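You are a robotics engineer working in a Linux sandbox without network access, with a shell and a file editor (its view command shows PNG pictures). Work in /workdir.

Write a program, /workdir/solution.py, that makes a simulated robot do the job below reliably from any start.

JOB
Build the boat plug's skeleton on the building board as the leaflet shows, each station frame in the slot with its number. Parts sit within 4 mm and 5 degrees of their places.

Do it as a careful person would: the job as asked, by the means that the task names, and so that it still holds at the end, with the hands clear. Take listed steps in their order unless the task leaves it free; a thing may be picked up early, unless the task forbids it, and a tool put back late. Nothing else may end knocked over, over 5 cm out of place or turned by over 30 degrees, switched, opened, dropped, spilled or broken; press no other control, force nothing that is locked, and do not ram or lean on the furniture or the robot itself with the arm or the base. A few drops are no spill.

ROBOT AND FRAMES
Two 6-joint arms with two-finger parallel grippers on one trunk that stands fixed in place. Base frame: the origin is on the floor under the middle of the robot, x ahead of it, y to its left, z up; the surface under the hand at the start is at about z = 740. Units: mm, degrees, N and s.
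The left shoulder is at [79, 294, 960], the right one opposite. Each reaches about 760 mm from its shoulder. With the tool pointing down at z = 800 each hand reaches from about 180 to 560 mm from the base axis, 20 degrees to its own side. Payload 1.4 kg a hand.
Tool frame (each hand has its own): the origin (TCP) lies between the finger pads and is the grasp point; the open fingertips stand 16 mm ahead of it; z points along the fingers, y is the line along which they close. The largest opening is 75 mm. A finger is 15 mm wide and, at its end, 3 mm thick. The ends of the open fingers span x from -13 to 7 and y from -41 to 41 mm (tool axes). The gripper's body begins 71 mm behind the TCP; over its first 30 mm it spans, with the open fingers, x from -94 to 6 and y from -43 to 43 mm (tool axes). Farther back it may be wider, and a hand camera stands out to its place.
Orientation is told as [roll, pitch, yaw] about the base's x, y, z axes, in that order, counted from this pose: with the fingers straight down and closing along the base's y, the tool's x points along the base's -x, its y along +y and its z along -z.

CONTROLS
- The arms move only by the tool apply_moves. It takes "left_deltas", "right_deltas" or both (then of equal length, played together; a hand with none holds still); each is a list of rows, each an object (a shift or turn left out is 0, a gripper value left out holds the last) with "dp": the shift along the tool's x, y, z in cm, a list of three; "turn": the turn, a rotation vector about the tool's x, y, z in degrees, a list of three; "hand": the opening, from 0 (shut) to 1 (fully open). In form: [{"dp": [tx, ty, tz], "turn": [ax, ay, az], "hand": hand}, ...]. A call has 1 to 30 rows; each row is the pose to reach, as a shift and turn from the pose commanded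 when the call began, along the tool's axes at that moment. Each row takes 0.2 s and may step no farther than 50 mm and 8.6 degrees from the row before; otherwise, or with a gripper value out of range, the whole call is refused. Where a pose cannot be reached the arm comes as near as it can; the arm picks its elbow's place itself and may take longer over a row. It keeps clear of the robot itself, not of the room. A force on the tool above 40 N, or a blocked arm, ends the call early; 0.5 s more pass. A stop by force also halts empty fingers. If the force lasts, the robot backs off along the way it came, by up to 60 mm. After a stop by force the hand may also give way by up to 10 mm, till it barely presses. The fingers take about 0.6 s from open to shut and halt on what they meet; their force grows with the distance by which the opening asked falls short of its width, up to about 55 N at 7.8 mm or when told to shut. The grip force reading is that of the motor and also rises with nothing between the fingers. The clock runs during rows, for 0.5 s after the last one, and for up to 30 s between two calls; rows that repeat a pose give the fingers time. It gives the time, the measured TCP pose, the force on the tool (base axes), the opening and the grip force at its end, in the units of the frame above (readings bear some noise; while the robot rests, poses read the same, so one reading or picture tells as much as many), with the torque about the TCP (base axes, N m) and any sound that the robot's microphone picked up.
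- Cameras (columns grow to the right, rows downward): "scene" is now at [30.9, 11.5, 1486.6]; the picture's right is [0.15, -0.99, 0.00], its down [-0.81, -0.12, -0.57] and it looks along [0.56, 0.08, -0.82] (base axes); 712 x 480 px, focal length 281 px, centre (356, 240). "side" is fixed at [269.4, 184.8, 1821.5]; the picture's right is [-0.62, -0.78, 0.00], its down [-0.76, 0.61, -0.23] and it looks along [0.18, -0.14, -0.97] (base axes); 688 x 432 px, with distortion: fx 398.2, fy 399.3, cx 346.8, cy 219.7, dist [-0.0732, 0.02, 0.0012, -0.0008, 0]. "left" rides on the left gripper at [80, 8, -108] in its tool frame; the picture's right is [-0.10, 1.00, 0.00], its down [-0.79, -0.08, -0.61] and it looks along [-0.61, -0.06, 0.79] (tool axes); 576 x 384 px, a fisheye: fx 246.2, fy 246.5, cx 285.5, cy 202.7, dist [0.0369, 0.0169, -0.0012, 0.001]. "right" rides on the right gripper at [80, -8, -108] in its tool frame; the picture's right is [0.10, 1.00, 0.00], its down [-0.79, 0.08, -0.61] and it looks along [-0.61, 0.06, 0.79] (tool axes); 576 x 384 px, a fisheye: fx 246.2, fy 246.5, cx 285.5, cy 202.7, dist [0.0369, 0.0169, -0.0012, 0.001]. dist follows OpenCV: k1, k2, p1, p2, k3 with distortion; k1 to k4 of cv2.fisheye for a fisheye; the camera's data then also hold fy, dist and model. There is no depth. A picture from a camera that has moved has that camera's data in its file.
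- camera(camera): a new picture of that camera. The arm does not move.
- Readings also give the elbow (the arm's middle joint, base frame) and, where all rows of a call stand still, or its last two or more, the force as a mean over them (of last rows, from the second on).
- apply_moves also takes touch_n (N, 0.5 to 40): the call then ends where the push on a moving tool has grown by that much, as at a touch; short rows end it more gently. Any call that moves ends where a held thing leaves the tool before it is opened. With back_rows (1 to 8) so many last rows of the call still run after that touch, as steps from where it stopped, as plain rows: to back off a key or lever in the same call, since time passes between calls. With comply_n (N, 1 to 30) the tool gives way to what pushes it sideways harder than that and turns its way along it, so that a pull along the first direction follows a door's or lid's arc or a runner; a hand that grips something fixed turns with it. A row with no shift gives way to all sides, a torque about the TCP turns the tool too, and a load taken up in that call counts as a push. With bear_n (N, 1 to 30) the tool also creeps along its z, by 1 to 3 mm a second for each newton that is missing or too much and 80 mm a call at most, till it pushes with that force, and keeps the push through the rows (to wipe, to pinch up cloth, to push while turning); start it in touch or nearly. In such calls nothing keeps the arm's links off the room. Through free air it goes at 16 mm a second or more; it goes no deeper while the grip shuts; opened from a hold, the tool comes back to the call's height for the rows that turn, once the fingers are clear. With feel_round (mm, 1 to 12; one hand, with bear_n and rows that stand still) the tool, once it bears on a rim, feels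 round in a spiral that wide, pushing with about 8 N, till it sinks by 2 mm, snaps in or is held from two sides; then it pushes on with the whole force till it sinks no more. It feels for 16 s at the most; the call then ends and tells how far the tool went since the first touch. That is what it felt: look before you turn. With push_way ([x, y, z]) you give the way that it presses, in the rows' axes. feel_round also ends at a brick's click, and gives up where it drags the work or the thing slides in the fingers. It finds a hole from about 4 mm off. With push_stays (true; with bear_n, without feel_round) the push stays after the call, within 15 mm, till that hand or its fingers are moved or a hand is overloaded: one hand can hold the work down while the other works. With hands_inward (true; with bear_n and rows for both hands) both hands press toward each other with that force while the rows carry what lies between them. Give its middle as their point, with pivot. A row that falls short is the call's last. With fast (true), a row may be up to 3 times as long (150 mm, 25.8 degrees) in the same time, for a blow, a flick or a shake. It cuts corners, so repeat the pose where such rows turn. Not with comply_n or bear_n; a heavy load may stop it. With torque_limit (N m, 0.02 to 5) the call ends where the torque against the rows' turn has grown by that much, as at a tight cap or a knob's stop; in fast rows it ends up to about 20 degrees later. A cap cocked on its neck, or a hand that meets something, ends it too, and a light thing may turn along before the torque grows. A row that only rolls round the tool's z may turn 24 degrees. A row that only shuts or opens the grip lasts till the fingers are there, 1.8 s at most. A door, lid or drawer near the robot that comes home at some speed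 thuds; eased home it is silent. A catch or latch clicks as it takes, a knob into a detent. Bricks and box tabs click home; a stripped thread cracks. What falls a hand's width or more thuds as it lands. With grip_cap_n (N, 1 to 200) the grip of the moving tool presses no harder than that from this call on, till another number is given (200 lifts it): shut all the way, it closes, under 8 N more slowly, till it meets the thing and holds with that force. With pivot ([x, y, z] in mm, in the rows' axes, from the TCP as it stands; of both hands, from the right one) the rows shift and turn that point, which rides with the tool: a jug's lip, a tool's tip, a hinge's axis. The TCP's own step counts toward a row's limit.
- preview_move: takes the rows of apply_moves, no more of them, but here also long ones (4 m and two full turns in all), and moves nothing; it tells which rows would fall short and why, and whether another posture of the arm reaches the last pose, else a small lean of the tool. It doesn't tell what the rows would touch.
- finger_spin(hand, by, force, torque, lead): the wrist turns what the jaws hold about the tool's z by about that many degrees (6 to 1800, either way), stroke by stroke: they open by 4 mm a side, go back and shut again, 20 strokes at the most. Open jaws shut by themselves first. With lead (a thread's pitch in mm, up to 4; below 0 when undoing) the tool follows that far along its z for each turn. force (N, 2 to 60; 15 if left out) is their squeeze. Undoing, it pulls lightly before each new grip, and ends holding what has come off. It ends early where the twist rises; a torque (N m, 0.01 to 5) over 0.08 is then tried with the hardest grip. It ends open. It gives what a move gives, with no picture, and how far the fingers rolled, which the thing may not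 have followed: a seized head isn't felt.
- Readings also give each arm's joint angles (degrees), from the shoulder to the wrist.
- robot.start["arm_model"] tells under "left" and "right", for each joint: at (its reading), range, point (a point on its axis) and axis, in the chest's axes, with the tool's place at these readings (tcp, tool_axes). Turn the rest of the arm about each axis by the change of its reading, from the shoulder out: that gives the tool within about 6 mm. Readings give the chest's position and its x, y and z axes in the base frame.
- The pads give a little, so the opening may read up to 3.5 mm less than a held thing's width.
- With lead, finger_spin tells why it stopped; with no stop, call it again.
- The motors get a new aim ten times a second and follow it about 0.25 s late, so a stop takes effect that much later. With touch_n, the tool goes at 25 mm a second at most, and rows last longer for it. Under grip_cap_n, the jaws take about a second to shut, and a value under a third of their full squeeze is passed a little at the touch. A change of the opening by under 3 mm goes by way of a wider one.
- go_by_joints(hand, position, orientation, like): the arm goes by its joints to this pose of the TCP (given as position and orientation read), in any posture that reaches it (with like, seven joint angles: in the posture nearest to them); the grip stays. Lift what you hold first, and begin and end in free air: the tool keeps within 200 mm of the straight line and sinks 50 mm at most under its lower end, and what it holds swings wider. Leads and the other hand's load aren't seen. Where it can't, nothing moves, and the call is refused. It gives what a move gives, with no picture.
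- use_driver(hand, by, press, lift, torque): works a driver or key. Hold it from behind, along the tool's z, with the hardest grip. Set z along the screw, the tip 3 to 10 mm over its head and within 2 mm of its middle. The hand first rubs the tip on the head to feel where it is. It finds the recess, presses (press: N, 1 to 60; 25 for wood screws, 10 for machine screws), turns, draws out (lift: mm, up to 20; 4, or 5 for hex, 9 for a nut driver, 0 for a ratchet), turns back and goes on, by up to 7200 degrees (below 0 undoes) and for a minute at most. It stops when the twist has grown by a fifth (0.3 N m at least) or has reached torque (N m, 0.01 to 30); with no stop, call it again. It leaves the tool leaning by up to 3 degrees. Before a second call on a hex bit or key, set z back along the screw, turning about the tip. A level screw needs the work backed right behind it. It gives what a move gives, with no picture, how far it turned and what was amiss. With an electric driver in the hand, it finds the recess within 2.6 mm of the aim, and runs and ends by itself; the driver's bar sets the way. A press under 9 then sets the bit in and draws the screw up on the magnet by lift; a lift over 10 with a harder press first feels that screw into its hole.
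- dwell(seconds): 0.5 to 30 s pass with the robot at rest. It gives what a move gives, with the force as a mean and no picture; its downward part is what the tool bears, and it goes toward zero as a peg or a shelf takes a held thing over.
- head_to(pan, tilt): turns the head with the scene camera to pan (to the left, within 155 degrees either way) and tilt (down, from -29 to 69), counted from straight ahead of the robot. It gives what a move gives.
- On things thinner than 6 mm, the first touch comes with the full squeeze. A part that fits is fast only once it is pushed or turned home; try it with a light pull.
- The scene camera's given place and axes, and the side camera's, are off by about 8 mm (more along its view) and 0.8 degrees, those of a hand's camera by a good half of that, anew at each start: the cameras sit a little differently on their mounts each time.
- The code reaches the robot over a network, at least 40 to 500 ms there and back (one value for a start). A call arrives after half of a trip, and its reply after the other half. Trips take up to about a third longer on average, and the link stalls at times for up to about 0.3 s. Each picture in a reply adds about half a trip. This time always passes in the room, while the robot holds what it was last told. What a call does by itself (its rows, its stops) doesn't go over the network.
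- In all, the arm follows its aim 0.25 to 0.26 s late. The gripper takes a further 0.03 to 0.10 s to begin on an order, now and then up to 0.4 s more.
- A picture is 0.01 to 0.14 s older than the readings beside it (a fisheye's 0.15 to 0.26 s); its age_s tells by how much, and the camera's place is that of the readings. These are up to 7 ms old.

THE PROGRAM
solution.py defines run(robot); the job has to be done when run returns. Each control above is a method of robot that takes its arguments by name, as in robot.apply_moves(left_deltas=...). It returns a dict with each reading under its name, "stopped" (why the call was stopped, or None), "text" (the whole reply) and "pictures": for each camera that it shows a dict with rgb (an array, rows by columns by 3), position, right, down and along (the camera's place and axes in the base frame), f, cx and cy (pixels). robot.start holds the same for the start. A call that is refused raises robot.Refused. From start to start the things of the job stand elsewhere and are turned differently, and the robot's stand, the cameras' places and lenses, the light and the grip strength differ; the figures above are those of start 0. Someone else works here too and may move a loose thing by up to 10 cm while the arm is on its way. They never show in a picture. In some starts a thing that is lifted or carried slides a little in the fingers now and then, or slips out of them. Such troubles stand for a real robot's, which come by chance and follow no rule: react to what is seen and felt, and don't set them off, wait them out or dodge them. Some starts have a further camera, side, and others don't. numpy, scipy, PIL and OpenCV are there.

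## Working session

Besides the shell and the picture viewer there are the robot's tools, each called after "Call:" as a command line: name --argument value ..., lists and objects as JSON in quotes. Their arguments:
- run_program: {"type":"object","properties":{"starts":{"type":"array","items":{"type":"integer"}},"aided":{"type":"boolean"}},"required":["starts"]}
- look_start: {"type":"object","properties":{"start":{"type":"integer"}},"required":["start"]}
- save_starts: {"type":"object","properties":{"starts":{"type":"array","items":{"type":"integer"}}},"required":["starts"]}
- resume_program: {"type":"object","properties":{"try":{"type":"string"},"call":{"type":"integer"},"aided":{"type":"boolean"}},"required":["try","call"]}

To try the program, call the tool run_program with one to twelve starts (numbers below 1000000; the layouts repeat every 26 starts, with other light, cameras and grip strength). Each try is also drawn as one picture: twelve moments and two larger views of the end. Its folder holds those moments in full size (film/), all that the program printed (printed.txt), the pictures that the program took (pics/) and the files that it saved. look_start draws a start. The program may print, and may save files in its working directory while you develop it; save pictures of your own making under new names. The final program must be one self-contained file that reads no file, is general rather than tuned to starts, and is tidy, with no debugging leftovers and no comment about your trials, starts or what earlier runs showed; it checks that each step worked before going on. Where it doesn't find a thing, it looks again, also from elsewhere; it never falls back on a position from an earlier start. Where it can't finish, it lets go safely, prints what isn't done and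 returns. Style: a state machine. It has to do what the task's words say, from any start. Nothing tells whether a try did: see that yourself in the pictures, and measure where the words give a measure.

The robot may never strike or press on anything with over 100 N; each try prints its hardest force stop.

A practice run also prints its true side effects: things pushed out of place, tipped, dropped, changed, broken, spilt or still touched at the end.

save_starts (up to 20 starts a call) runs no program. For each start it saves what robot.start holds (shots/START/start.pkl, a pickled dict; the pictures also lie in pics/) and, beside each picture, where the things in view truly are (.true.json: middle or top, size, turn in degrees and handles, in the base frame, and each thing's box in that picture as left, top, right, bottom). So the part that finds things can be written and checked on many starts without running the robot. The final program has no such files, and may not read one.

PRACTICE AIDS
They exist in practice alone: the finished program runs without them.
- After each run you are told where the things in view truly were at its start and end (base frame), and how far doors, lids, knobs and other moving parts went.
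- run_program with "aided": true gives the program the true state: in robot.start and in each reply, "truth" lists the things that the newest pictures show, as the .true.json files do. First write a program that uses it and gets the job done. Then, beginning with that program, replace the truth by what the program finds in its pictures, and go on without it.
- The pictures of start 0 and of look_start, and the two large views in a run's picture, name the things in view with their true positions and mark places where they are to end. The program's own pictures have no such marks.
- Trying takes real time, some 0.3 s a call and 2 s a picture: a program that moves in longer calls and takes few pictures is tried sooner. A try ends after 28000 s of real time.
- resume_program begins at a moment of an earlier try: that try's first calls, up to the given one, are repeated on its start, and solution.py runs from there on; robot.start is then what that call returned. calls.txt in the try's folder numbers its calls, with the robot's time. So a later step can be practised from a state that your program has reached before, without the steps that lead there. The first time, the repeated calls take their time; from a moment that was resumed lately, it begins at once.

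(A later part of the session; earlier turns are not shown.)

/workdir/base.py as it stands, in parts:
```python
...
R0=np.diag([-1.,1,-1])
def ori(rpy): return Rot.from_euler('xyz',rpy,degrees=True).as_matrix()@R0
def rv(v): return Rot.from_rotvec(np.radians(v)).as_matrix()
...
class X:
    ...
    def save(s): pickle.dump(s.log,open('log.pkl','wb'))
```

Call:
run_program --starts '[1]' --aided true

```text
start 1: the program ran to its end; ended at 17 s after 24 calls; force stops 0; side effects: none; picture: runs/004_start1/film.png
truly, at the start (base frame, mm): first station frame middle [540.0, -345.0, 782.0], turned -90.0 degrees; second station frame middle [540.0, 295.0, 786.0], turned -90.0 degrees; third station frame middle [540.0, -395.0, 789.0], turned -90.0 degrees; fourth station frame middle [540.0, 395.0, 789.0], turned -90.0 degrees; fifth station frame middle [540.0, -295.0, 788.0], turned -90.0 degrees; sixth station frame middle [540.0, 345.0, 784.0], turned -90.0 degrees; stern block middle [322.0, 215.0, 773.0], turned 75.0 degrees; bow block middle [312.0, -419.0, 773.0], turned -26.0 degrees; curved stringer middle [369.0, 0.0, 747.0], turned -90.0 degrees; curved stringer middle [308.0, -2.0, 747.0], turned -91.0 degrees; keel fin middle [417.0, -362.0, 767.0], turned -56.0 degrees; rudder middle [762.0, 334.0, 761.0], turned 30.0 degrees; keel batten middle [424.0, 22.0, 760.0], turned -91.0 degrees
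truly, at the end (base frame, mm): first station frame middle [540.0, -345.0, 782.0], turned -90.0 degrees; second station frame middle [540.0, 295.0, 786.0], turned -90.0 degrees; third station frame middle [540.0, -395.0, 789.0], turned -90.0 degrees; fourth station frame middle [540.0, 395.0, 789.0], turned -90.0 degrees; fifth station frame middle [540.0, -295.0, 788.0], turned -90.0 degrees; sixth station frame middle [540.0, 345.0, 784.0], turned -90.0 degrees; stern block middle [322.0, 215.0, 773.0], turned 75.0 degrees; bow block middle [312.0, -419.0, 773.0], turned -26.0 degrees; curved stringer middle [369.0, 0.0, 747.0], turned -90.0 degrees; curved stringer middle [308.0, -2.0, 747.0], turned -91.0 degrees; keel fin middle [417.0, -362.0, 767.0], turned -56.0 degrees; rudder middle [762.0, 334.0, 761.0], turned 30.0 degrees; keel batten middle [424.0, 22.0, 760.0], turned -91.0 degrees; leaflet middle [803.0, -92.0, 873.0], turned -99.0 degrees
t: 3.0
left_position: [423.2, 96.2, 951.5]
left_orientation: [-0.7, -0.6, -0.6]
left_ft_force: [-2.7, 2.1, -1.3]
left_moment: [-0.02, -0.02, -0.02]
left_width: 75.0
left_gripper_force: 0.0
left_joint angles: [26.5, 44.0, 0.0, 50.2, 85.0, 89.7, 26.0]
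left_elbow: [241.9, 209.0, 1150.0]
right_position: [276.3, -440.9, 967.7]
right_orientation: [-0.2, 0.5, -0.6]
right_ft_force: [0.6, -0.3, 0.3]
right_moment: [-0.02, 0.01, -0.02]
right_width: 75.0
right_gripper_force: 0.2
right_joint angles: [-28.3, 5.6, 0.0, 101.6, 73.1, 90.4, -27.7]
right_elbow: [100.1, -322.0, 1223.0]
left joints allow a turn about the tool's z of: [150.0, -90.0]
chest position: [0.2, -0.1, 959.9]
chest axes: [[1.0, 0.0, 0.0], [0.0, 1.0, 0.0], [0.0, 0.0, 1.0]]
head pan, tilt: [-12.5, 58.6]
dict_keys(['stopped', 'text', 't', 'left_position', 'left_orientation', 'left_ft_force', 'left_moment', 'left_width', 'left_gripper_force', 'left_joint angles', 'left_elbow', 'right_position', 'right_orientation', 'right_ft_force', 'right_moment', 'right_width', 'right_gripper_force', 'right_joint angles', 'right_elbow', "left joints allow a turn about the tool's z of", 'chest position', 'chest axes', 'head pan, tilt', 'truth', 'pictures'])
<class 'dict'>
taken
dict_keys(['stopped', 'text', 'taken', 'truth', 'pictures'])
left want [600, 60, 960] [0, -25, 0] got [467.5, 87.1, 951.3] [-0.6, -7.0, 0.2] [-3.6, 1.7, -0.3] None [] 4.3
left want [640, 110, 930] [0, -30, 0] got [511.3, 93.3, 945.2] [-0.7, -13.6, 0.8] [-0.5, 0.7, 0.0] None [] 5.6
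left want [640, 30, 930] [0, -30, 0] got [511.4, 94.0, 940.8] [-0.1, -13.4, 0.5] [1.0, 0.2, 0.3] None [] 6.6
left want [640, -30, 930] [0, -30, 0] got [516.4, 90.4, 942.2] [-0.7, -14.8, 0.5] [-0.9, 0.2, -0.3] None [] 7.7
left want [640, -30, 860] [0, -30, 0] got [516.6, 88.3, 934.4] [-0.4, -14.2, 0.2] [1.0, -0.6, -1.3] None [] 8.8
left want [640, 80, 860] [0, -30, 0] got [524.8, 87.8, 932.5] [-0.5, -15.9, 0.6] [-0.6, -0.6, -0.2] None [] 9.9
left want [560, 140, 850] [0, 0, 0] got [529.0, 95.5, 923.4] [-0.1, -15.3, 0.6] [-0.8, -0.1, 1.1] None [] 11.0
left want [560, 0, 850] [0, 0, 0] got [531.6, 94.1, 922.9] [-0.3, -15.8, 0.6] [0.1, -0.3, 1.3] None [] 12.1
left want [560, -120, 850] [0, 0, 0] got [528.7, 94.0, 918.9] [0.1, -14.9, 0.4] [0.3, -0.4, 0.0] None [] 13.2
left want [420, 0, 830] [0, 0, 0] got [421.1, 1.2, 834.0] [0.2, -0.5, -1.1] [0.1, 0.3, 1.1] None [] 15.2
left want [420, 140, 830] [0, 0, 0] got [415.5, 138.8, 823.5] [0.2, 0.9, 1.2] [2.4, 0.1, -0.2] None [] 17.1
```

```bash
cd /workdir; ls runs/004_start1 runs/004_start1/pics runs/004_start1/film; head -c 2500 runs/004_start1/printed.txt; cat runs/004_start1/calls.txt | head -5; cat > mont.py <<'E'
import sys
from PIL import Image
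def mont(files,out,cols=2,scale=1.5,rot=False):
    ims=[Image.open(f).convert('RGB') for f in files]
    if rot: ims=[i.rotate(180) for i in ims]
    ims=[i.resize((int(i.width*scale),int(i.height*scale)),Image.LANCZOS) for i in ims]
    w=max(i.width for i in ims);h=max(i.height for i in ims)
    M=Image.new('RGB',(w*cols,h*((len(ims)+cols-1)//cols)))
    for k,i in enumerate(ims): M.paste(i,(w*(k%cols),h*(k//cols)))
    M.save(out)
if __name__=='__main__':
    mont(sys.argv[4:],'v/a.png',int(sys.argv[1]),float(sys.argv[2]),sys.argv[3]=='r')
E
```

```text
runs/004_start1:
calls.txt
film
film.png
log.pkl
pics
printed.txt
solution.py

runs/004_start1/film:
00_0s.png
01_0s.png
02_6s.png
03_6s.png
04_6s.png
05_11s.png
06_11s.png
07_17s.png
08_17s.png
09_17s.png
10_17s.png
11_17s.png

runs/004_start1/pics:
000_left.json
000_left.png
000_right.json
000_right.png
000_scene.json
000_scene.png
000_side.json
000_side.png
002_left.json
002_left.png
004_left.json
004_left.png
007_left.json
007_left.png
009_left.json
009_left.png
011_left.json
011_left.png
013_left.json
013_left.png
015_left.json
015_left.png
018_left.json
018_left.png
020_left.json
020_left.png
022_left.json
022_left.png
024_left.json
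024_left.png
027_left.json
027_left.png
[{'name': 'first station frame', 'centre': [540.0, -345.0, 782.0], 'size': [12.0, 134.0, 67.0], 'yaw': -90.0, 'tilt': 0, 'foot_top_z': [749.0, 816.0]}, {'name': 'second station frame', 'centre': [540.0, 295.0, 786.0], 'size': [12.0, 150.0, 74.0], 'yaw': -90.0, 'tilt': 0, 'foot_top_z': [749.0, 823.0]}, {'name': 'third station frame', 'centre': [540.0, -395.0, 789.0], 'size': [12.0, 155.0, 81.0], 'yaw': -90.0, 'tilt': 0, 'foot_top_z': [749.0, 830.0]}, {'name': 'fourth station frame', 'centre': [540.0, 395.0, 789.0], 'size': [12.0, 150.0, 81.0], 'yaw': -90.0, 'tilt': 0, 'foot_top_z': [749.0, 830.0]}, {'name': 'fifth station frame', 'centre': [540.0, -295.0, 788.0], 'size': [12.0, 133.0, 77.0], 'yaw': -90.0, 'tilt': 0, 'foot_top_z': [749.0, 826.0]}, {'name': 'sixth station frame', 'centre': [540.0, 345.0, 784.0], 'size': [12.0, 105.0, 71.0], 'yaw': -90.0, 'tilt': 0, 'foot_top_z': [749.0, 820.0]}, {'name': 'stern block', 'centre': [322.0, 215.0, 773.0], 'size': [30.0, 114.0, 67.0], 'yaw': 75.0, 'tilt': 0, 'foot_top_z': [740.0, 807.0]}, {'name': 'bow block', 'centre': [312.0, -419.0, 773.0], 'size': [50.0, 74.0, 67.0], 'yaw': -26.0, 'tilt': 0, 'foot_top_z': [740.0, 807.0]}, {'name': 'curved stringer', 'centre': [369.0, 0.0, 747.0], 'size': [330.0, 38.0, 14.0], 'yaw': -90.0, 'tilt': 0, 'foot_top_z': [740.0, 754.0]}, {'name': 'curved stringer', 'centre': [308.0, -2.0, 747.0], 'size': [330.0, 38.0, 14.0], 'yaw': -91.0, 'tilt': 0, 'foot_top_z': [740.0, 754.0]}, {'name': 'keel fin', 'centre': [417.0, -362.0, 767.0], 'size': [72.0, 12.0, 55.0], 'yaw': -56.0, 'tilt': 0, 'foot_top_z': [740.0, 795.0]}, {'name': 'rudder', 'centre': [762.0, 334.0, 761.0], 'size': [38.0, 12.0, 42.0], 'yaw': 30.0, 'tilt': 0, 'foot_top_z': [740.0, 782.0]}, {'name': 'keel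 batten', 'centre': [424.0, 22.0, 760.0], 'size': [333.0, 12.0, 40.0], 'yaw': -91.0, 'tilt': 0, 'foot_top_z': [740.0, 780.0]}]
left want [420, 100, 950] (0, 0, 0) got [423.2, 96.2, 951.5] [-0.7, -0.6, -0.6] [-2.7, 2.1, -1.3] None [] 3.0
t: 3.0
left_position: [423.2, 96.2, 951.5]
left_orientation: [-0.7, -0.6, -0.6]
left_ft_force: [-2.7, 2.1, -1.3]
left_moment: [-0.02, -0.02, -0.02]
left_width: 75.0
left_gripper_force: 0.0
left_joint angles: [26.5, 44.0, 0.0, 50.2, 85.0, 89.7, 26.0]
left_elbow: [241.9, 209.0, 1150.0]
right_position: [276.3, -440.9, 967.7]
right_orientation: [-0.2, 0.5, -0.6]
right_ft_force: [0.6, -0.3, 0.3]
right_moment: [-0.02, 0.01, -0.02]
right_width: 75.0
right_gripper_force: 0.2
right_joint angles: [-28.3,1 3.0 s apply_moves
2 3.2 s camera
3 4.3 s apply_moves
4 4.4 s camera
5 5.6 s apply_moves
```

```bash
cd /workdir; P=runs/004_start1/pics; python3 mont.py 2 1.5 r $P/002_left.png $P/022_left.png $P/024_left.png $P/027_left.png
```

```text
(no output)
```

View /workdir/v/a.png

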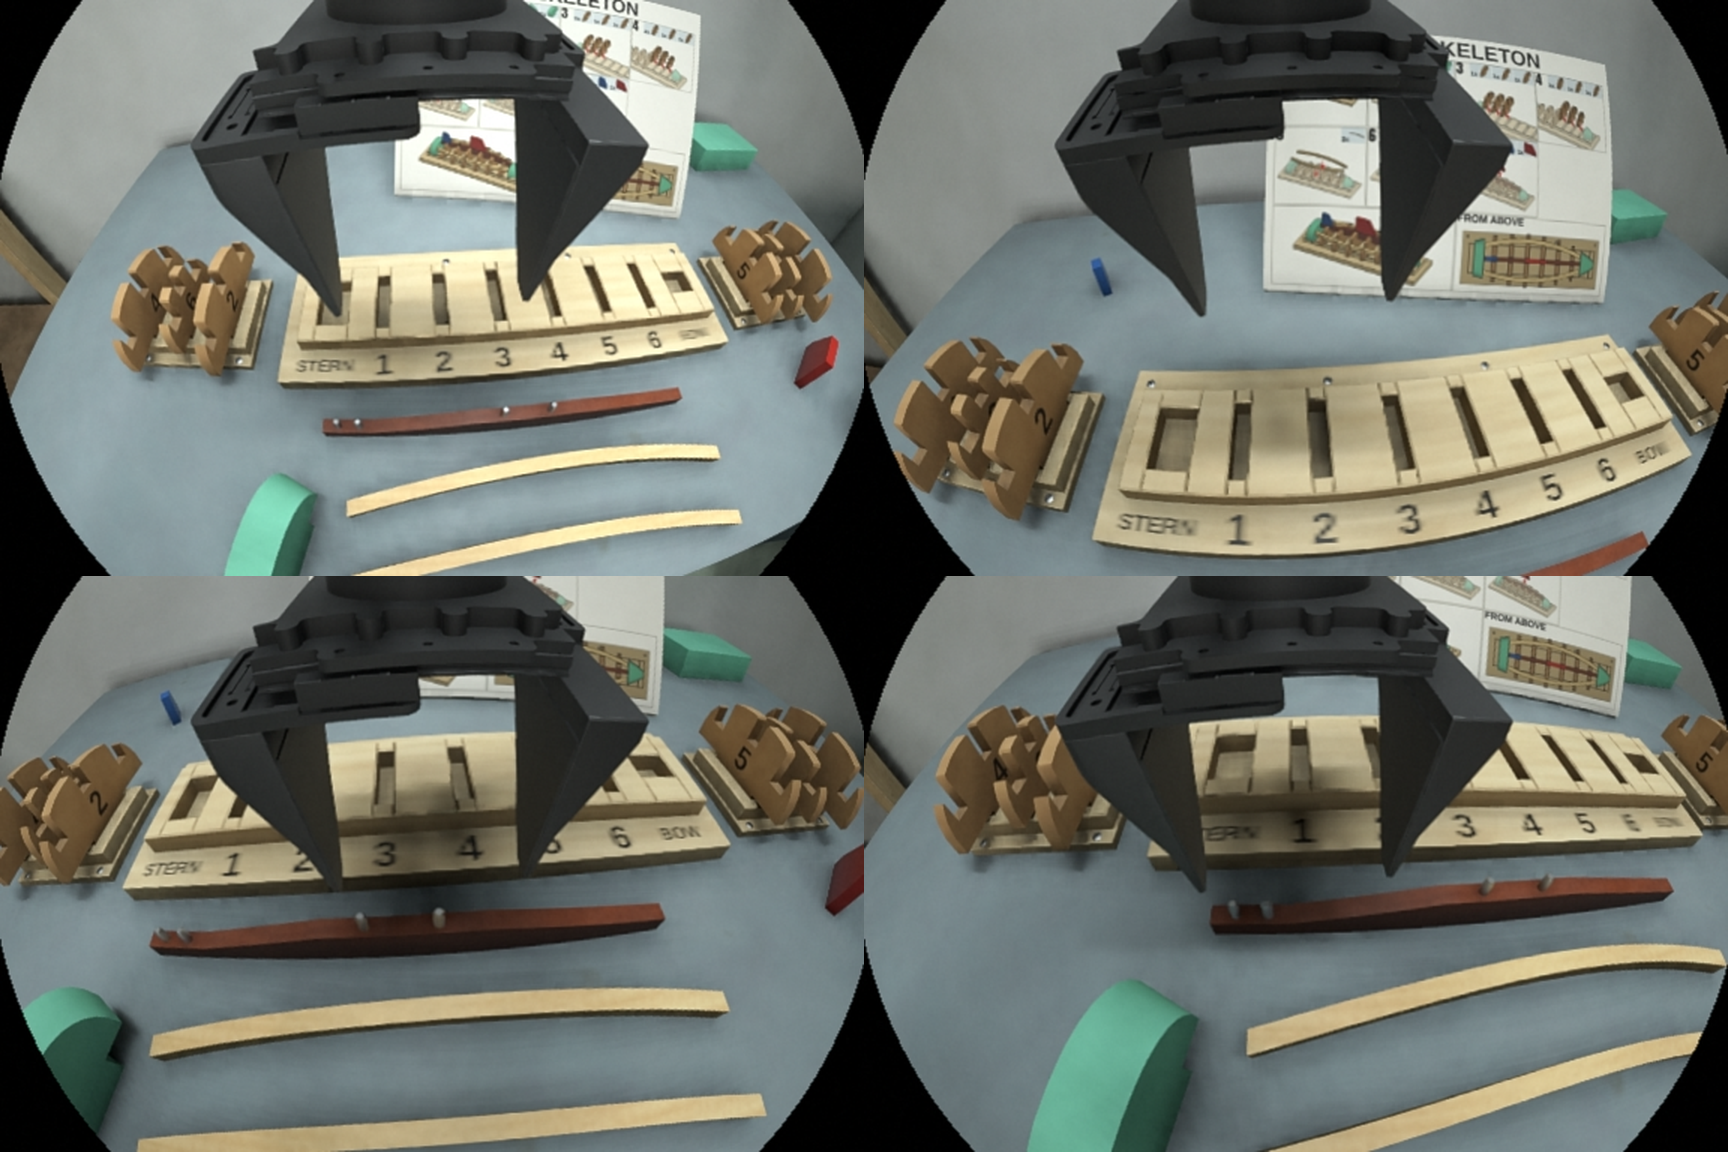

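```bash
cd /workdir; cat > k1.py <<'E'
import pickle,numpy as np
from base import *
np.set_printoptions(precision=2,suppress=True)
for s in (0,1,5,14):
  d=pickle.load(open(f'shots/{s}/start.pkl','rb'))
  for h in ('left','right'):
    m=d['arm_model'][h]
    q=np.array(m['at']);P=np.array(m['point']);A=np.array(m['axis'])
    # bring to q=(0,0,0,90,90,90,0)
    tgt=np.array([0,0,0,90,90,90,0.])
    T=np.eye(4);pts=[];axs=[]
    for i in range(7):
        pts.append(T[:3,:3]@P[i]+T[:3,3]);axs.append(T[:3,:3]@A[i])
        R=rv(A[i]*(tgt[i]-q[i]));E=np.eye(4);E[:3,:3]=R;E[:3,3]=P[i]-R@P[i];T=T@E
    print(s,h,[p for p in pts],'\n  ',axs,'\n  ',T[:3,:3]@m['tcp']+T[:3,3],(T[:3,:3]@np.array(m['tool_axes']).T).T.round(3).tolist())
E
python3 k1.py | sed 's/array//g'
```

```text
0 left [([ 60. , 300. , -40.9]), ([ 79.97, 300.02,   0.  ]), ([ 79.97, 300.02,   0.  ]), ([ 79.98, 299.93, 264.05]), ([324.98, 299.95, 324.01]), ([364.48, 300.  , 250.01]), ([325.02, 300.02, 214.7 ])] 
   [([ 0.,  0., -1.]), ([0., 1., 0.]), ([0., 0., 0.]), ([ 0.,  1., -0.]), ([0., 1., 0.]), ([ 1., -0., -0.]), ([0., 0., 1.])] 
   [281.03 300.02  83.69] [[-1.0, -0.0, 0.0], [-0.0, 1.0, -0.0], [-0.0, -0.0, -1.0]]
0 right [([  60. , -300. ,  -40.9]), ([  80.04, -299.95,    0.  ]), ([  80.04, -299.95,    0.  ]), ([  80.05, -299.93,  263.96]), ([ 325.02, -299.97,  323.95]), ([ 364.49, -300.  ,  249.93]), ([ 325.02, -300.01,  214.65])] 
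   [([0., 0., 1.]), ([-0.,  1.,  0.]), ([0., 0., 0.]), ([-0.,  1.,  0.]), ([-0.,  1.,  0.]), ([-1., -0.,  0.]), ([-0., -0., -1.])] 
   [ 280.96 -300.02   83.7 ] [[-1.0, -0.0, 0.0], [-0.0, 1.0, -0.0], [-0.0, -0.0, -1.0]]
1 left [([ 60. , 300. , -40.9]), ([ 80.01, 299.96,   0.  ]), ([ 80.01, 299.96,   0.  ]), ([ 80.  , 299.92, 263.99]), ([325.06, 299.99, 324.06]), ([364.49, 300.05, 250.  ]), ([325.  , 299.98, 214.76])] 
   [([ 0.,  0., -1.]), ([-0.,  1.,  0.]), ([0., 0., 0.]), ([-0.,  1., -0.]), ([-0.,  1., -0.]), ([1., 0., 0.]), ([-0., -0.,  1.])] 
   [281.05 299.97  83.71] [[-1.0, -0.0, -0.0], [-0.0, 1.0, -0.0], [0.0, 0.0, -1.0]]
1 right [([  60. , -300. ,  -40.9]), ([  79.95, -299.94,    0.  ]), ([  79.95, -299.94,    0.  ]), ([  80.05, -299.98,  263.97]), ([ 324.96, -299.96,  324.03]), ([ 364.44, -299.96,  249.95]), ([ 325.  , -299.92,  214.73])] 
   [([0., 0., 1.]), ([-0.,  1.,  0.]), ([0., 0., 0.]), ([-0.,  1., -0.]), ([-0.,  1., -0.]), ([-1., -0.,  0.]), ([-0.,  0., -1.])] 
   [ 280.95 -299.97   83.67] [[-1.0, 0.0, 0.0], [-0.0, 1.0, 0.0], [-0.0, 0.0, -1.0]]
5 left [([ 60. , 300. , -40.9]), ([ 79.96, 300.  ,  -0.  ]), ([ 79.96, 300.  ,  -0.  ]), ([ 80.06, 299.99, 264.  ]), ([325.04, 299.93, 324.03]), ([364.45, 300.02, 249.97]), ([324.97, 300.  , 214.72])] 
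   [([ 0.,  0., -1.]), ([0., 1., 0.]), ([0., 0., 0.]), ([0., 1., 0.]), ([0., 1., 0.]), ([ 1., -0., -0.]), ([0., 0., 1.])] 
   [280.99 299.94  83.68] [[-1.0, 0.0, 0.0], [-0.0, 1.0, -0.0], [-0.0, -0.0, -1.0]]
5 right [([  60. , -300. ,  -40.9]), ([  80.03, -299.95,   -0.  ]), ([  80.03, -299.95,   -0.  ]), ([  79.96, -299.99,  263.96]), ([ 324.99, -300.02,  323.97]), ([ 364.53, -300.02,  250.  ]), ([ 324.99, -299.97,  214.67])] 
   [([0., 0., 1.]), ([0., 1., 0.]), ([0., 0., 0.]), ([ 0.,  1., -0.]), ([ 0.,  1., -0.]), ([-1.,  0., -0.]), ([ 0.,  0., -1.])] 
   [ 281.05 -300.04   83.68] [[-1.0, -0.0, -0.0], [0.0, 1.0, 0.0], [0.0, 0.0, -1.0]]
14 left [([ 60. , 300. , -40.9]), ([ 80.04, 300.  ,  -0.  ]), ([ 80.04, 300.  ,  -0.  ]), ([ 80.03, 299.99, 264.02]), ([325.08, 300.03, 323.98]), ([364.55, 300.07, 250.01]), ([325.07, 300.09, 214.75])] 
   [([ 0.,  0., -1.]), ([-0.,  1.,  0.]), ([0., 0., 0.]), ([-0.,  1.,  0.]), ([-0.,  1.,  0.]), ([1., 0., 0.]), ([-0.,  0.,  1.])] 
   [281.06 300.05  83.7 ] [[-1.0, -0.0, -0.0], [-0.0, 1.0, 0.0], [0.0, -0.0, -1.0]]
14 right [([  60. , -300. ,  -40.9]), ([  79.99, -299.96,    0.  ]), ([  79.99, -299.96,    0.  ]), ([  80.03, -300.03,  264.05]), ([ 325.03, -299.95,  324.  ]), ([ 364.52, -300.06,  249.98]), ([ 324.96, -300.03,  214.7 ])] 
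   [([0., 0., 1.]), ([0., 1., 0.]), ([0., 0., 0.]), ([ 0.,  1., -0.]), ([ 0.,  1., -0.]), ([-1.,  0.,  0.]), ([-0.,  0., -1.])] 
   [ 281.04 -300.     83.67] [[-1.0, 0.0, 0.0], [0.0, 1.0, 0.0], [-0.0, 0.0, -1.0]]
```

```bash
cd /workdir; cat > kin.py <<'E'
import numpy as np, math
from base import *
def ik(h,p,R):
    """joint angles (6) and the smallest margin (deg) to a limit; None if out of reach"""
    s=1 if h=='left' else -1
    W=np.asarray(p,float)-R@np.array([44,0,166.3])-np.array([60,300*s,960])
    a=math.atan2(W[1],W[0]); r=math.hypot(W[0],W[1])
    M=rv([0,0,-math.degrees(a)])@R@R0
    b=math.asin(-np.clip(M[1,2],-1,1)); th=math.atan2(M[0,2],M[2,2]); c=math.atan2(M[1,0],M[1,1])
    x=r+74*math.sin(th)-20; z=W[2]+74*math.cos(th)
    L1,L2=264,math.hypot(245,60); D=math.hypot(x,z)
    if D>L1+L2: return None,-(D-L1-L2)-10
    el=math.acos((D*D-L1*L1-L2*L2)/(2*L1*L2))
    q2=math.atan2(x,z)-math.atan2(L2*math.sin(el),L1+L2*math.cos(el))
    q4=math.degrees(el+math.atan2(60,245)); q2=math.degrees(q2)
    q5=math.degrees(th)-q2-q4+180
    q=np.array([-s*math.degrees(a),q2,q4,q5,90+s*math.degrees(b),s*math.degrees(c)])
    lo=np.array([-148,-88,13.8,-88,2,-118]);hi=np.array([173,118,175,88,178,118])
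    return q,min((q-lo).min(),(hi-q).min())
if __name__=='__main__':
    np.set_printoptions(precision=1,suppress=True,linewidth=200)
    print(ik('left',[423.2, 96.2, 951.5],ori([-.7,-.6,-.6])), ik('right',[279.5, -430.6, 966.3],ori([-.3,.5,-.6])))
    for X0 in (440,490,540):
      for z in (810,880):
        print('x',X0,'z',z,'min pitch for margin 12:',end=' ')
        for y in range(500,-301,-50):
            ok=[p for p in range(0,91,5) if ik('left',[X0,y,z],ori([0,-p,0]))[1]>(12 if 0 else 6) and ik('left',[X0,y,z],ori([0,-p,0]))[0][2]>35]
            print(f'{y}:{ok[0] if ok else None}',end=' ')
        print()
E
python3 kin.py
```

```text
(array([26.5, 44. , 50.1, 85. , 89.6, 25.9]), np.float64(2.958592783480242)) (array([-26.2,   5.2, 102.4,  72.8,  90.5, -25.6]), np.float64(15.23656467395773))
x 440 z 810 min pitch for margin 12: 500:0 450:0 400:0 350:0 300:0 250:0 200:0 150:0 100:0 50:0 0:5 -50:10 -100:25 -150:40 -200:60 -250:85 -300:None 
x 440 z 880 min pitch for margin 12: 500:0 450:0 400:0 350:0 300:0 250:0 200:0 150:0 100:0 50:0 0:10 -50:20 -100:30 -150:45 -200:60 -250:80 -300:None 
x 490 z 810 min pitch for margin 12: 500:0 450:0 400:0 350:0 300:0 250:0 200:0 150:0 100:0 50:5 0:15 -50:25 -100:35 -150:50 -200:70 -250:None -300:None 
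x 490 z 880 min pitch for margin 12: 500:5 450:0 400:0 350:0 300:0 250:0 200:0 150:0 100:5 50:10 0:20 -50:30 -100:40 -150:55 -200:70 -250:None -300:None 
x 540 z 810 min pitch for margin 12: 500:15 450:10 400:5 350:5 300:5 250:5 200:5 150:10 100:15 50:20 0:25 -50:35 -100:45 -150:60 -200:85 -250:None -300:None 
x 540 z 880 min pitch for margin 12: 500:20 450:15 400:10 350:10 300:10 250:10 200:10 150:15 100:20 50:25 0:30 -50:40 -100:50 -150:65 -200:80 -250:None -300:None 
```

```bash
cd /workdir; cat > explore.py <<'E'
import numpy as np, pickle, time, math
from scipy.spatial.transform import Rotation as Rot
R0=np.diag([-1.,1,-1])
def ori(rpy): return Rot.from_euler('xyz',rpy,degrees=True).as_matrix()@R0
def rv(v): return Rot.from_rotvec(np.radians(v)).as_matrix()
def vr(R): return np.degrees(Rot.from_matrix(R).as_rotvec())
def ik(h,p,R):
    s=1 if h=='left' else -1
    W=np.asarray(p,float)-R@np.array([44,0,166.3])-np.array([60,300*s,960])
    a=math.atan2(W[1],W[0]); r=math.hypot(W[0],W[1])
    M=rv([0,0,-math.degrees(a)])@R@R0
    b=math.asin(-np.clip(M[1,2],-1,1)); th=math.atan2(M[0,2],M[2,2]); c=math.atan2(M[1,0],M[1,1])
    x=r+74*math.sin(th)-20; z=W[2]+74*math.cos(th)
    L1,L2=264,math.hypot(245,60); D=math.hypot(x,z)
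    if D>L1+L2: return None,-(D-L1-L2)-10
    el=math.acos((D*D-L1*L1-L2*L2)/(2*L1*L2))
    q2=math.atan2(x,z)-math.atan2(L2*math.sin(el),L1+L2*math.cos(el))
    q4=math.degrees(el+math.atan2(60,245)); q2=math.degrees(q2)
    q5=math.degrees(th)-q2-q4+180
    q=np.array([-s*math.degrees(a),q2,q4,q5,90+s*math.degrees(b),s*math.degrees(c)])
    lo=np.array([-148,-88,23.8,-88,2,-118]);hi=np.array([173,118,160,88,178,118])
    return q,min((q-lo).min(),(hi-q).min())
def fk(h,q):
    s=1 if h=='left' else -1
    A=rv([0,0,-s*q[0]]); p=np.array([60,300*s,960.])+A@[20,0,0]
    A=A@rv([0,q[1],0]); p=p+A@[0,0,264]
    A=A@rv([0,q[2]-90,0]); p=p+A@[245,0,60]
    A=A@rv([0,q[3]-90,0]); p=p+A@[0,0,-74]
    A=A@rv([s*(q[4]-90),0,0])@rv([0,0,s*q[5]])@R0
    return p+A@[44,0,166.3],A
def camtool(h):
    s=1 if h=='left' else -1
    M=np.array([[-.1*s,.995,0],[-.79,-.08*s,-.61],[-.61,-.06*s,.79]]).T
    U,_,V=np.linalg.svd(M); return np.array([80,8*s,-108.]),U@V
def view(h,at,az,el,dist,off=18):
    """tool pose that looks at `at` travelling along azimuth az, elevation el (down)"""
    d=rv([0,0,az])@rv([0,el,0])@[1,0,0]; c=np.array(at)-dist*d
    pc,Rc=camtool(h); best=None
    for roll in range(-90,91,10):
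        right=rv(d*roll)@rv([0,0,az])@[0,1,0]
        C=np.array([right,np.cross(d,right),d]).T@rv([-off,0,0])
        R=C@Rc.T; p=c-R@pc
        q,m=ik(h,p,R)
        sc=min(m,8)*20-abs(roll)
        if best is None or sc>best[0]: best=(sc,p,R,m,roll)
    return best[1:]
class X:
    def __init__(s,robot):
        s.r=robot; s.last=robot.start; s.log=[]
        s.cmd={h:s.pose(h) for h in('left','right')}
    def pose(s,h): return np.array(s.last[h+'_position']),ori(s.last[h+'_orientation'])
    def q(s,h): return np.delete(s.last[h+'_joint angles'],2)
    def send(s,h,poses,hand=None,**k):
        for i in range(0,len(poses),30):
            p0,Ra=s.cmd[h]; part=poses[i:i+30]
            rows=[dict(dp=list(Ra.T@(p-p0)/10),turn=list(vr(Ra.T@R))) for p,R in part]
            if hand is not None:
                for r in rows: r['hand']=hand
            s.last=s.r.apply_moves(**{h+'_deltas':rows},**k); s.cmd[h]=part[-1]
            if s.last['stopped']: print('STOP',s.last['text']); s.cmd[h]=s.pose(h); return
    def path(s,h,a,b,joint=True):
        if joint:
            qa,qb=ik(h,*a)[0],ik(h,*b)[0]
            for n in range(1,200):
                P=[fk(h,qa+(qb-qa)*i/n) for i in range(n+1)]
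                if all(np.linalg.norm(u[0]-v[0])<45 and np.linalg.norm(vr(u[1].T@v[1]))<8 for u,v in zip(P,P[1:])): return P[1:]
        w=vr(a[1].T@b[1]); n=int(max(1,np.ceil(np.linalg.norm(b[0]-a[0])/40),np.ceil(np.linalg.norm(w)/8)))
        return [(a[0]+(b[0]-a[0])*i/n,a[1]@rv(w*i/n)) for i in range(1,n+1)]
    def go(s,h,p,R,hand=None,joint=True,via=(),**k):
        P=[];a=s.cmd[h]
        for b in list(via)+[(np.array(p,float),R)]:
            P+=s.path(h,a,b,joint); a=b
        s.send(h,P+[P[-1]]*2,hand,**k)
        print(h,'want',np.round(p,1),'got',s.last[h+'_position'],'dq',np.round(s.q(h)-ik(h,p,R)[0],1),s.last[h+'_ft_force'],s.last['t'])
    def cam(s,c,tag=''):
        r=s.r.camera(camera=c)
        s.log.append(dict(tag=tag,cam=c,pic=dict(r['pictures'][c]),read={k:v for k,v in s.last.items() if k!='pictures'},truth=r.get('truth')))
        return r
    def save(s): pickle.dump(s.log,open('log.pkl','wb'))
E
cat > views.py <<'E'
VIEWS=[('left',[640,130,930],5,30,150),('left',[650,40,930],5,30,150),('left',[660,-40,930],0,30,160),('left',[630,130,840],5,35,150),('left',[630,-30,790],0,45,160),('left',[640,40,860],5,35,160),
('left',[440,120,765],0,80,200),('left',[440,0,765],-20,80,200),('left',[440,120,765],0,45,200),('left',[440,100,765],-70,55,210),('left',[440,190,765],-70,65,190),
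('left',[440,395,790],-90,25,190),('left',[440,395,790],-90,45,200),('left',[440,295,790],70,35,200),('left',[440,345,790],0,60,200),('left',[440,345,790],0,85,210),
('left',[279,439,773],60,25,180),('left',[279,439,773],-10,25,170),('left',[279,439,773],0,70,190),('left',[203,176,760],-64,30,160),
('left',[333,60,760],0,30,170),('left',[280,0,750],-20,80,210),
('right',[440,-120,765],0,80,200),('right',[440,-190,765],70,65,190),('right',[440,-395,790],90,25,190),('right',[440,-395,790],90,45,200),('right',[440,-295,790],-70,35,200),('right',[440,-345,790],0,85,210),
('right',[312,-415,767],20,28,160),('right',[218,-337,773],90,30,170),('right',[218,-337,773],0,70,190),('right',[218,-337,773],-60,30,170),('right',[333,-52,760],0,30,180),('right',[333,-160,760],0,30,170)]
E
python3 -c "
from explore import *
from views import *
for v in VIEWS:
    p,R,m,roll=view(*v); print(v,p.round(),round(m),roll,Rot.from_matrix(R@R0).as_euler('xyz',degrees=True).round())
"
```

```text
('left', [640, 130, 930], 5, 30, 150) [640. 137. 974.] 8 -10 [-16. -38.  24.]
('left', [650, 40, 930], 5, 30, 150) [645.  65. 967.] 28 -40 [-41. -23.  53.]
('left', [660, -40, 930], 0, 30, 160) [646. -10. 968.] 17 -50 [-47. -17.  55.]
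('left', [630, 130, 840], 5, 35, 150) [635. 130. 884.] 15 0 [ -4. -35.  12.]
('left', [630, -30, 790], 0, 45, 160) [626.   0. 830.] 22 -50 [-34.  -8.  52.]
('left', [640, 40, 860], 5, 35, 160) [632.  59. 906.] 24 -30 [-30. -26.  43.]
('left', [440, 120, 765], 0, 80, 200) [464. 133. 842.] 12 -20 [-2. 11. 25.]
('left', [440, 0, 765], -20, 80, 200) [462.  24. 840.] 13 -50 [-7. 14. 34.]
('left', [440, 120, 765], 0, 45, 200) [417. 120. 843.] 50 0 [ -3. -25.   6.]
('left', [440, 100, 765], -70, 55, 210) [435. 113. 854.] 41 0 [ -2. -15. -64.]
('left', [440, 190, 765], -70, 65, 190) [443. 181. 837.] 36 0 [ -1.  -5. -64.]
('left', [440, 395, 790], -90, 25, 190) [440. 434. 852.] -6 0 [ -6. -45. -82.]
('left', [440, 395, 790], -90, 45, 200) [440. 418. 868.] 10 0 [ -3. -25. -84.]
('left', [440, 295, 790], 70, 35, 200) [428. 261. 863.] 28 0 [ -4. -35.  77.]
('left', [440, 345, 790], 0, 60, 200) [438. 345. 871.] 40 0 [ -1. -10.   6.]
('left', [440, 345, 790], 0, 85, 210) [458. 315. 873.] 11 50 [  6.  16. -43.]Traceback (most recent call last):
  File "<string>", line 5, in <module>
    p,R,m,roll=view(*v); print(v,p.round(),round(m),roll,Rot.from_matrix(R@R0).as_euler('xyz',degrees=True).round())
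               ~~~~^^^^
  File "/workdir/explore.py", line 43, in view
    q,m=ik(h,p,R)
        ~~^^^^^^^
  File "/workdir/explore.py", line 16, in ik
    el=math.acos((D*D-L1*L1-L2*L2)/(2*L1*L2))
ValueError: math domain error
```

```bash
cd /workdir; sed -i 's/    if D>L1+L2: return None,-(D-L1-L2)-10/    if D>L1+L2 or D<60: return None,-abs(D-L1-L2)-10/' explore.py
cat > views.py <<'E'
VIEWS=[('left',[665,130,920],5,20,190),('left',[675,30,920],5,20,190),('left',[680,-60,920],0,20,190),('left',[640,130,850],5,25,190),('left',[635,-30,790],0,35,195),
('left',[440,120,765],0,80,200),('left',[440,0,765],-20,80,200),('left',[440,120,765],0,45,200),('left',[440,100,765],-70,55,210),('left',[440,190,765],-70,65,190),
('left',[440,395,790],-65,25,190),('left',[440,395,790],-80,45,200),('left',[440,295,790],75,30,200),('left',[440,345,790],0,60,200),('left',[440,345,790],0,85,210),
('left',[279,439,773],60,30,190),('left',[279,439,773],10,40,180),('left',[279,439,773],30,75,200),('left',[203,176,760],-64,40,180),
('left',[333,60,760],0,35,170),('left',[280,0,750],-20,80,210),
('right',[440,-120,765],0,80,200),('right',[440,-190,765],70,65,190),('right',[440,-395,790],65,25,190),('right',[440,-395,790],80,45,200),('right',[440,-295,790],-75,30,200),('right',[440,-345,790],0,85,210),
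('right',[312,-415,767],10,38,170),('right',[218,-337,773],50,55,190),('right',[218,-337,773],0,70,190),('right',[218,-337,773],-60,50,180),('right',[333,-52,760],0,35,180),('right',[333,-160,760],0,35,170)]
E
python3 -c "
from explore import *
from views import *
for v in VIEWS:
    p,R,m,roll=view(*v); print(v,p.round(),round(m),roll,Rot.from_matrix(R@R0).as_euler('xyz',degrees=True).round())
"
```

```text
('left', [665, 130, 920], 5, 20, 190) [621. 126. 978.] 40 0 [ -7. -50.  14.]
('left', [675, 30, 920], 5, 20, 190) [630.  33. 977.] 16 -10 [-21. -47.  28.]
('left', [680, -60, 920], 0, 20, 190) [634. -40. 973.] 12 -30 [-42. -37.  44.]
('left', [640, 130, 850], 5, 25, 190) [601. 127. 912.] 51 0 [ -6. -45.  13.]
('left', [635, -30, 790], 0, 35, 195) [602. -17. 858.] 16 -20 [-23. -30.  29.]
('left', [440, 120, 765], 0, 80, 200) [464. 133. 842.] 12 -20 [-2. 11. 25.]
('left', [440, 0, 765], -20, 80, 200) [462.  24. 840.] 13 -50 [-7. 14. 34.]
('left', [440, 120, 765], 0, 45, 200) [417. 120. 843.] 50 0 [ -3. -25.   6.]
('left', [440, 100, 765], -70, 55, 210) [435. 113. 854.] 41 0 [ -2. -15. -64.]
('left', [440, 190, 765], -70, 65, 190) [443. 181. 837.] 36 0 [ -1.  -5. -64.]
('left', [440, 395, 790], -65, 25, 190) [424. 430. 852.] 23 0 [ -6. -45. -57.]
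('left', [440, 395, 790], -80, 45, 200) [436. 417. 868.] 21 0 [ -3. -25. -74.]
('left', [440, 295, 790], 75, 30, 200) [429. 254. 860.] 18 0 [ -5. -40.  82.]
('left', [440, 345, 790], 0, 60, 200) [438. 345. 871.] 40 0 [ -1. -10.   6.]
('left', [440, 345, 790], 0, 85, 210) [458. 315. 873.] 11 50 [  6.  16. -43.]
('left', [279, 439, 773], 60, 30, 190) [278. 398. 833.] 11 30 [ 27. -35.  32.]
('left', [279, 439, 773], 10, 40, 180) [265. 437. 836.] 9 0 [ -3. -30.  17.]
('left', [279, 439, 773], 30, 75, 200) [296. 449. 852.] 35 0 [ 0.  5. 36.]
('left', [203, 176, 760], -64, 40, 180) [220. 210. 812.] 9 -50 [-38. -11. -11.]
('left', [333, 60, 760], 0, 35, 170) [322.  60. 816.] 30 0 [ -4. -35.   7.]
('left', [280, 0, 750], -20, 80, 210) [303.  -8. 837.] 18 0 [  1.  10. -14.]
('right', [440, -120, 765], 0, 80, 200) [ 464. -133.  842.] 12 20 [  2.  11. -25.]
('right', [440, -190, 765], 70, 65, 190) [ 443. -181.  837.] 36 0 [ 1. -5. 64.]
('right', [440, -395, 790], 65, 25, 190) [ 424. -430.  852.] 23 0 [  6. -45.  57.]
('right', [440, -395, 790], 80, 45, 200) [ 436. -417.  868.] 21 0 [  3. -25.  74.]
('right', [440, -295, 790], -75, 30, 200) [ 429. -254.  860.] 18 0 [  5. -40. -82.]
('right', [440, -345, 790], 0, 85, 210) [ 458. -315.  873.] 11 -50 [-6. 16. 43.]
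('right', [312, -415, 767], 10, 38, 170) [ 304. -416.  823.] 13 0 [  4. -32.   3.]
('right', [218, -337, 773], 50, 55, 190) [ 216. -339.  846.] 9 0 [  2. -15.  44.]
('right', [218, -337, 773], 0, 70, 190) [ 234. -337.  844.] 21 0 [ 0. -0. -6.]
('right', [218, -337, 773], -60, 50, 180) [ 227. -326.  836.] 11 -20 [-11. -19. -46.]
('right', [333, -52, 760], 0, 35, 180) [314. -52. 822.] 31 0 [  4. -35.  -7.]
('right', [333, -160, 760], 0, 35, 170) [ 322. -160.  816.] 12 0 [  4. -35.  -7.]
```

```bash
cd /workdir; cat explore.py views.py > solution.py; cat >> solution.py <<'E'
def run(robot):
    x=X(robot)
    x.cam('scene')
    for v in VIEWS:
        h=v[0]
        if h=='right' and x.cmd['left'][0][1]<300: x.go('left',[250,450,950],ori([0,0,30]),via=[(x.cmd['left'][0]+[0,0,70],x.cmd['left'][1])])
        p,R,m,roll=view(*v)
        a=x.cmd[h]
        via=[(np.array([q[0]-15,q[1],max(q[2],895)]),Q) for q,Q in (a,(p,R))]
        via=[w for w in via if ik(h,*w)[1]>0]
        x.go(h,p,R,via=via); x.cam(h)
    x.save()
E
```

```text
(no output)
```

Call:
run_program --starts '[3]'

```text
start 3: the program ran to its end; ended at 110 s after 68 calls; force stops 0; side effects: none; picture: runs/005_start3/film.png
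truly, at the start (base frame, mm): first station frame middle [440.0, -345.0, 782.0], turned -90.0 degrees; second station frame middle [440.0, 295.0, 786.0], turned -90.0 degrees; third station frame middle [440.0, -395.0, 789.0], turned -90.0 degrees; fourth station frame middle [440.0, 395.0, 789.0], turned -90.0 degrees; fifth station frame middle [440.0, -295.0, 788.0], turned -90.0 degrees; sixth station frame middle [440.0, 345.0, 784.0], turned -90.0 degrees; stern block middle [279.0, 439.0, 773.0], turned 83.0 degrees; bow block middle [218.0, -337.0, 773.0], turned -169.0 degrees; curved stringer middle [282.0, -3.0, 747.0], turned -92.0 degrees; curved stringer middle [203.0, -24.0, 747.0], turned -89.0 degrees; keel fin middle [312.0, -415.0, 767.0], turned -70.0 degrees; rudder middle [203.0, 176.0, 761.0], turned -154.0 degrees; keel batten middle [333.0, -52.0, 760.0], turned -91.0 degrees; leaflet middle [657.0, 46.0, 873.0], turned -85.0 degrees
truly, at the end (base frame, mm): first station frame middle [440.0, -345.0, 782.0], turned -90.0 degrees; second station frame middle [440.0, 295.0, 786.0], turned -90.0 degrees; third station frame middle [440.0, -395.0, 789.0], turned -90.0 degrees; fourth station frame middle [440.0, 395.0, 789.0], turned -90.0 degrees; fifth station frame middle [440.0, -295.0, 788.0], turned -90.0 degrees; sixth station frame middle [440.0, 345.0, 784.0], turned -90.0 degrees; stern block middle [279.0, 439.0, 773.0], turned 83.0 degrees; bow block middle [218.0, -337.0, 773.0], turned -169.0 degrees; curved stringer middle [282.0, -3.0, 747.0], turned -92.0 degrees; curved stringer middle [203.0, -24.0, 747.0], turned -89.0 degrees; keel fin middle [312.0, -415.0, 767.0], turned -70.0 degrees; rudder middle [203.0, 176.0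, 761.0], turned -154.0 degrees; keel batten middle [333.0, -52.0, 760.0], turned -91.0 degrees; leaflet middle [657.0, 46.0, 873.0], turned -85.0 degrees
4 -0.7 -0.9] [-0.4, 0.2, -0.1] 39.2
left want [438.5 345.  871.4] got [434.9, 346.3, 873.5] dq [-0.2 -0.7  0.5  0.4  0.3  0.6] [-2.0, -1.0, -0.9] 43.0
left want [458.1 314.8 873.1] got [455.8, 313.0, 870.6] dq [ 0.  -0.4  1.2 -0.8 -0.5  0.5] [-3.5, 0.0, 0.3] 46.2
left want [278.1 398.  833.1] got [275.2, 393.6, 830.1] dq [ 0.8 -0.1  0.6  0.2 -0.5  0.5] [0.8, 0.3, 0.6] 50.5
left want [265.3 436.5 836.1] got [263.7, 437.5, 837.4] dq [-0.2 -0.2 -0.4  1.   0.3 -0.1] [-0.8, 0.1, 1.2] 53.9
left want [296.  448.7 852. ] got [296.4, 448.3, 853.8] dq [-0.2  0.  -0.4  0.6 -0.6 -0.6] [0.0, 0.1, 1.6] 57.0
left want [220.  209.8 812.3] got [226.6, 240.1, 896.3] dq [ -5.2 -14.5 -13.1  29.4   7.1   3.2] [0.6, 1.1, 0.4] 59.6
left want [321.8  60.  815.9] got [349.5, 98.4, 879.4] dq [ -7.1  -4.6 -12.9  23.4   1.1  -0.8] [0.9, -0.8, 0.8] 63.4
left want [303.1  -8.5 836.8] got [333.8, 35.1, 950.7] dq [ -4.  -10.5  -9.8  16.8  10.2   7.2] [-2.6, 2.1, -1.2] 65.7
left want [250 450 950] got [331.9, 36.0, 952.4] dq [ 79.5  35.7 -48.8  19.    5.6  45.9] [-2.1, 1.2, -0.2] 66.7
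right want [ 464.1 -133.4  841.6] got [462.4, -134.9, 843.7] dq [ 0.1 -1.   1.3 -0.5  0.4 -0.5] [-1.6, -0.5, 0.8] 70.3
right want [ 443.3 -180.8  837.1] got [443.7, -179.6, 841.5] dq [-0.  -0.2 -0.8  0.9 -0.3  0.4] [-0.3, 0.1, 0.5] 74.7
right want [ 423.5 -430.2  851.5] got [421.1, -433.1, 850.0] dq [-0.2  0.1 -0.2  0.3  0.8  0. ] [0.1, 0.4, 1.0] 78.0
right want [ 436.  -417.2  868.2] got [435.7, -413.7, 869.9] dq [ 0.3 -0.5  0.4 -0.  -0.4 -0.1] [-1.6, 1.3, 0.1] 80.6
right want [ 429.2 -254.4  859.7] got [428.0, -250.1, 862.1] dq [ 0.3 -0.1 -0.8  1.2 -0.7 -0.1] [-0.1, -0.2, 0.3] 86.8
right want [ 458.1 -314.8  873.1] got [456.3, -316.7, 874.9] dq [-0.1 -0.5  0.6 -0.   0.5  0.4] [-0.3, 0.8, 0.9] 91.7
right want [ 303.8 -416.4  823.4] got [303.3, -415.5, 822.3] dq [ 0.2  0.1  0.2 -0.1  0.1 -0.2] [0.1, 0.0, 0.7] 95.3
right want [ 216.1 -339.2  845.7] got [212.8, -337.3, 845.9] dq [-0.1 -1.   0.5  0.7 -0.5 -0.4] [0.4, -0.2, 1.4] 98.4
right want [ 234. -337.  844.] got [233.1, -337.1, 846.7] dq [-0.4 -0.2 -0.4  1.1 -0.4 -0.7] [0.1, 0.4, -0.5] 101.8
right want [ 227.4 -326.2  836. ] got [215.4, -331.6, 896.5] dq [-10.   -3.  -12.9  18.4 -16.4 -40.3] [-0.3, 0.1, -0.3] 103.6
right want [313.6 -52.  821.6] got [155.4, -56.5, 946.1] dq [ 12.7 -39.    5.5  26.5 -23.2  -7.7] [0.0, -0.1, 0.2] 107.3
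right want [ 321.8 -160.   815.9] got [214.7, -136.9, 911.5] dq [  0.5 -30.3  -3.2  34.8 -30.4 -16.4] [0.4, 0.0, 1.0] 109.9
```

```bash
cd /workdir; cat > sv.py <<'E'
import sys,pickle,numpy as np
from PIL import Image,ImageDraw
run=sys.argv[1]; cols=int(sys.argv[2]); sc=float(sys.argv[3]); idx=[int(a) for a in sys.argv[4:]]
L=pickle.load(open(run+'/log.pkl','rb'))
ims=[]
for i in idx:
    im=Image.fromarray(np.asarray(L[i]['pic']['rgb']))
    if L[i]['cam'] in('left','right'): im=im.rotate(180).crop((40,50,536,384))
    im=im.resize((int(im.width*sc),int(im.height*sc)),Image.LANCZOS); ImageDraw.Draw(im).text((4,4),str(i),fill='yellow'); ims.append(im)
w=max(i.width for i in ims);h=max(i.height for i in ims)
M=Image.new('RGB',(w*cols,h*((len(ims)+cols-1)//cols)))
for k,i in enumerate(ims): M.paste(i,(w*(k%cols),h*(k//cols)))
M.save('v/a.png')
E
python3 sv.py runs/005_start3 2 1.8 1 2 4 5
```

```text
(no output)
```

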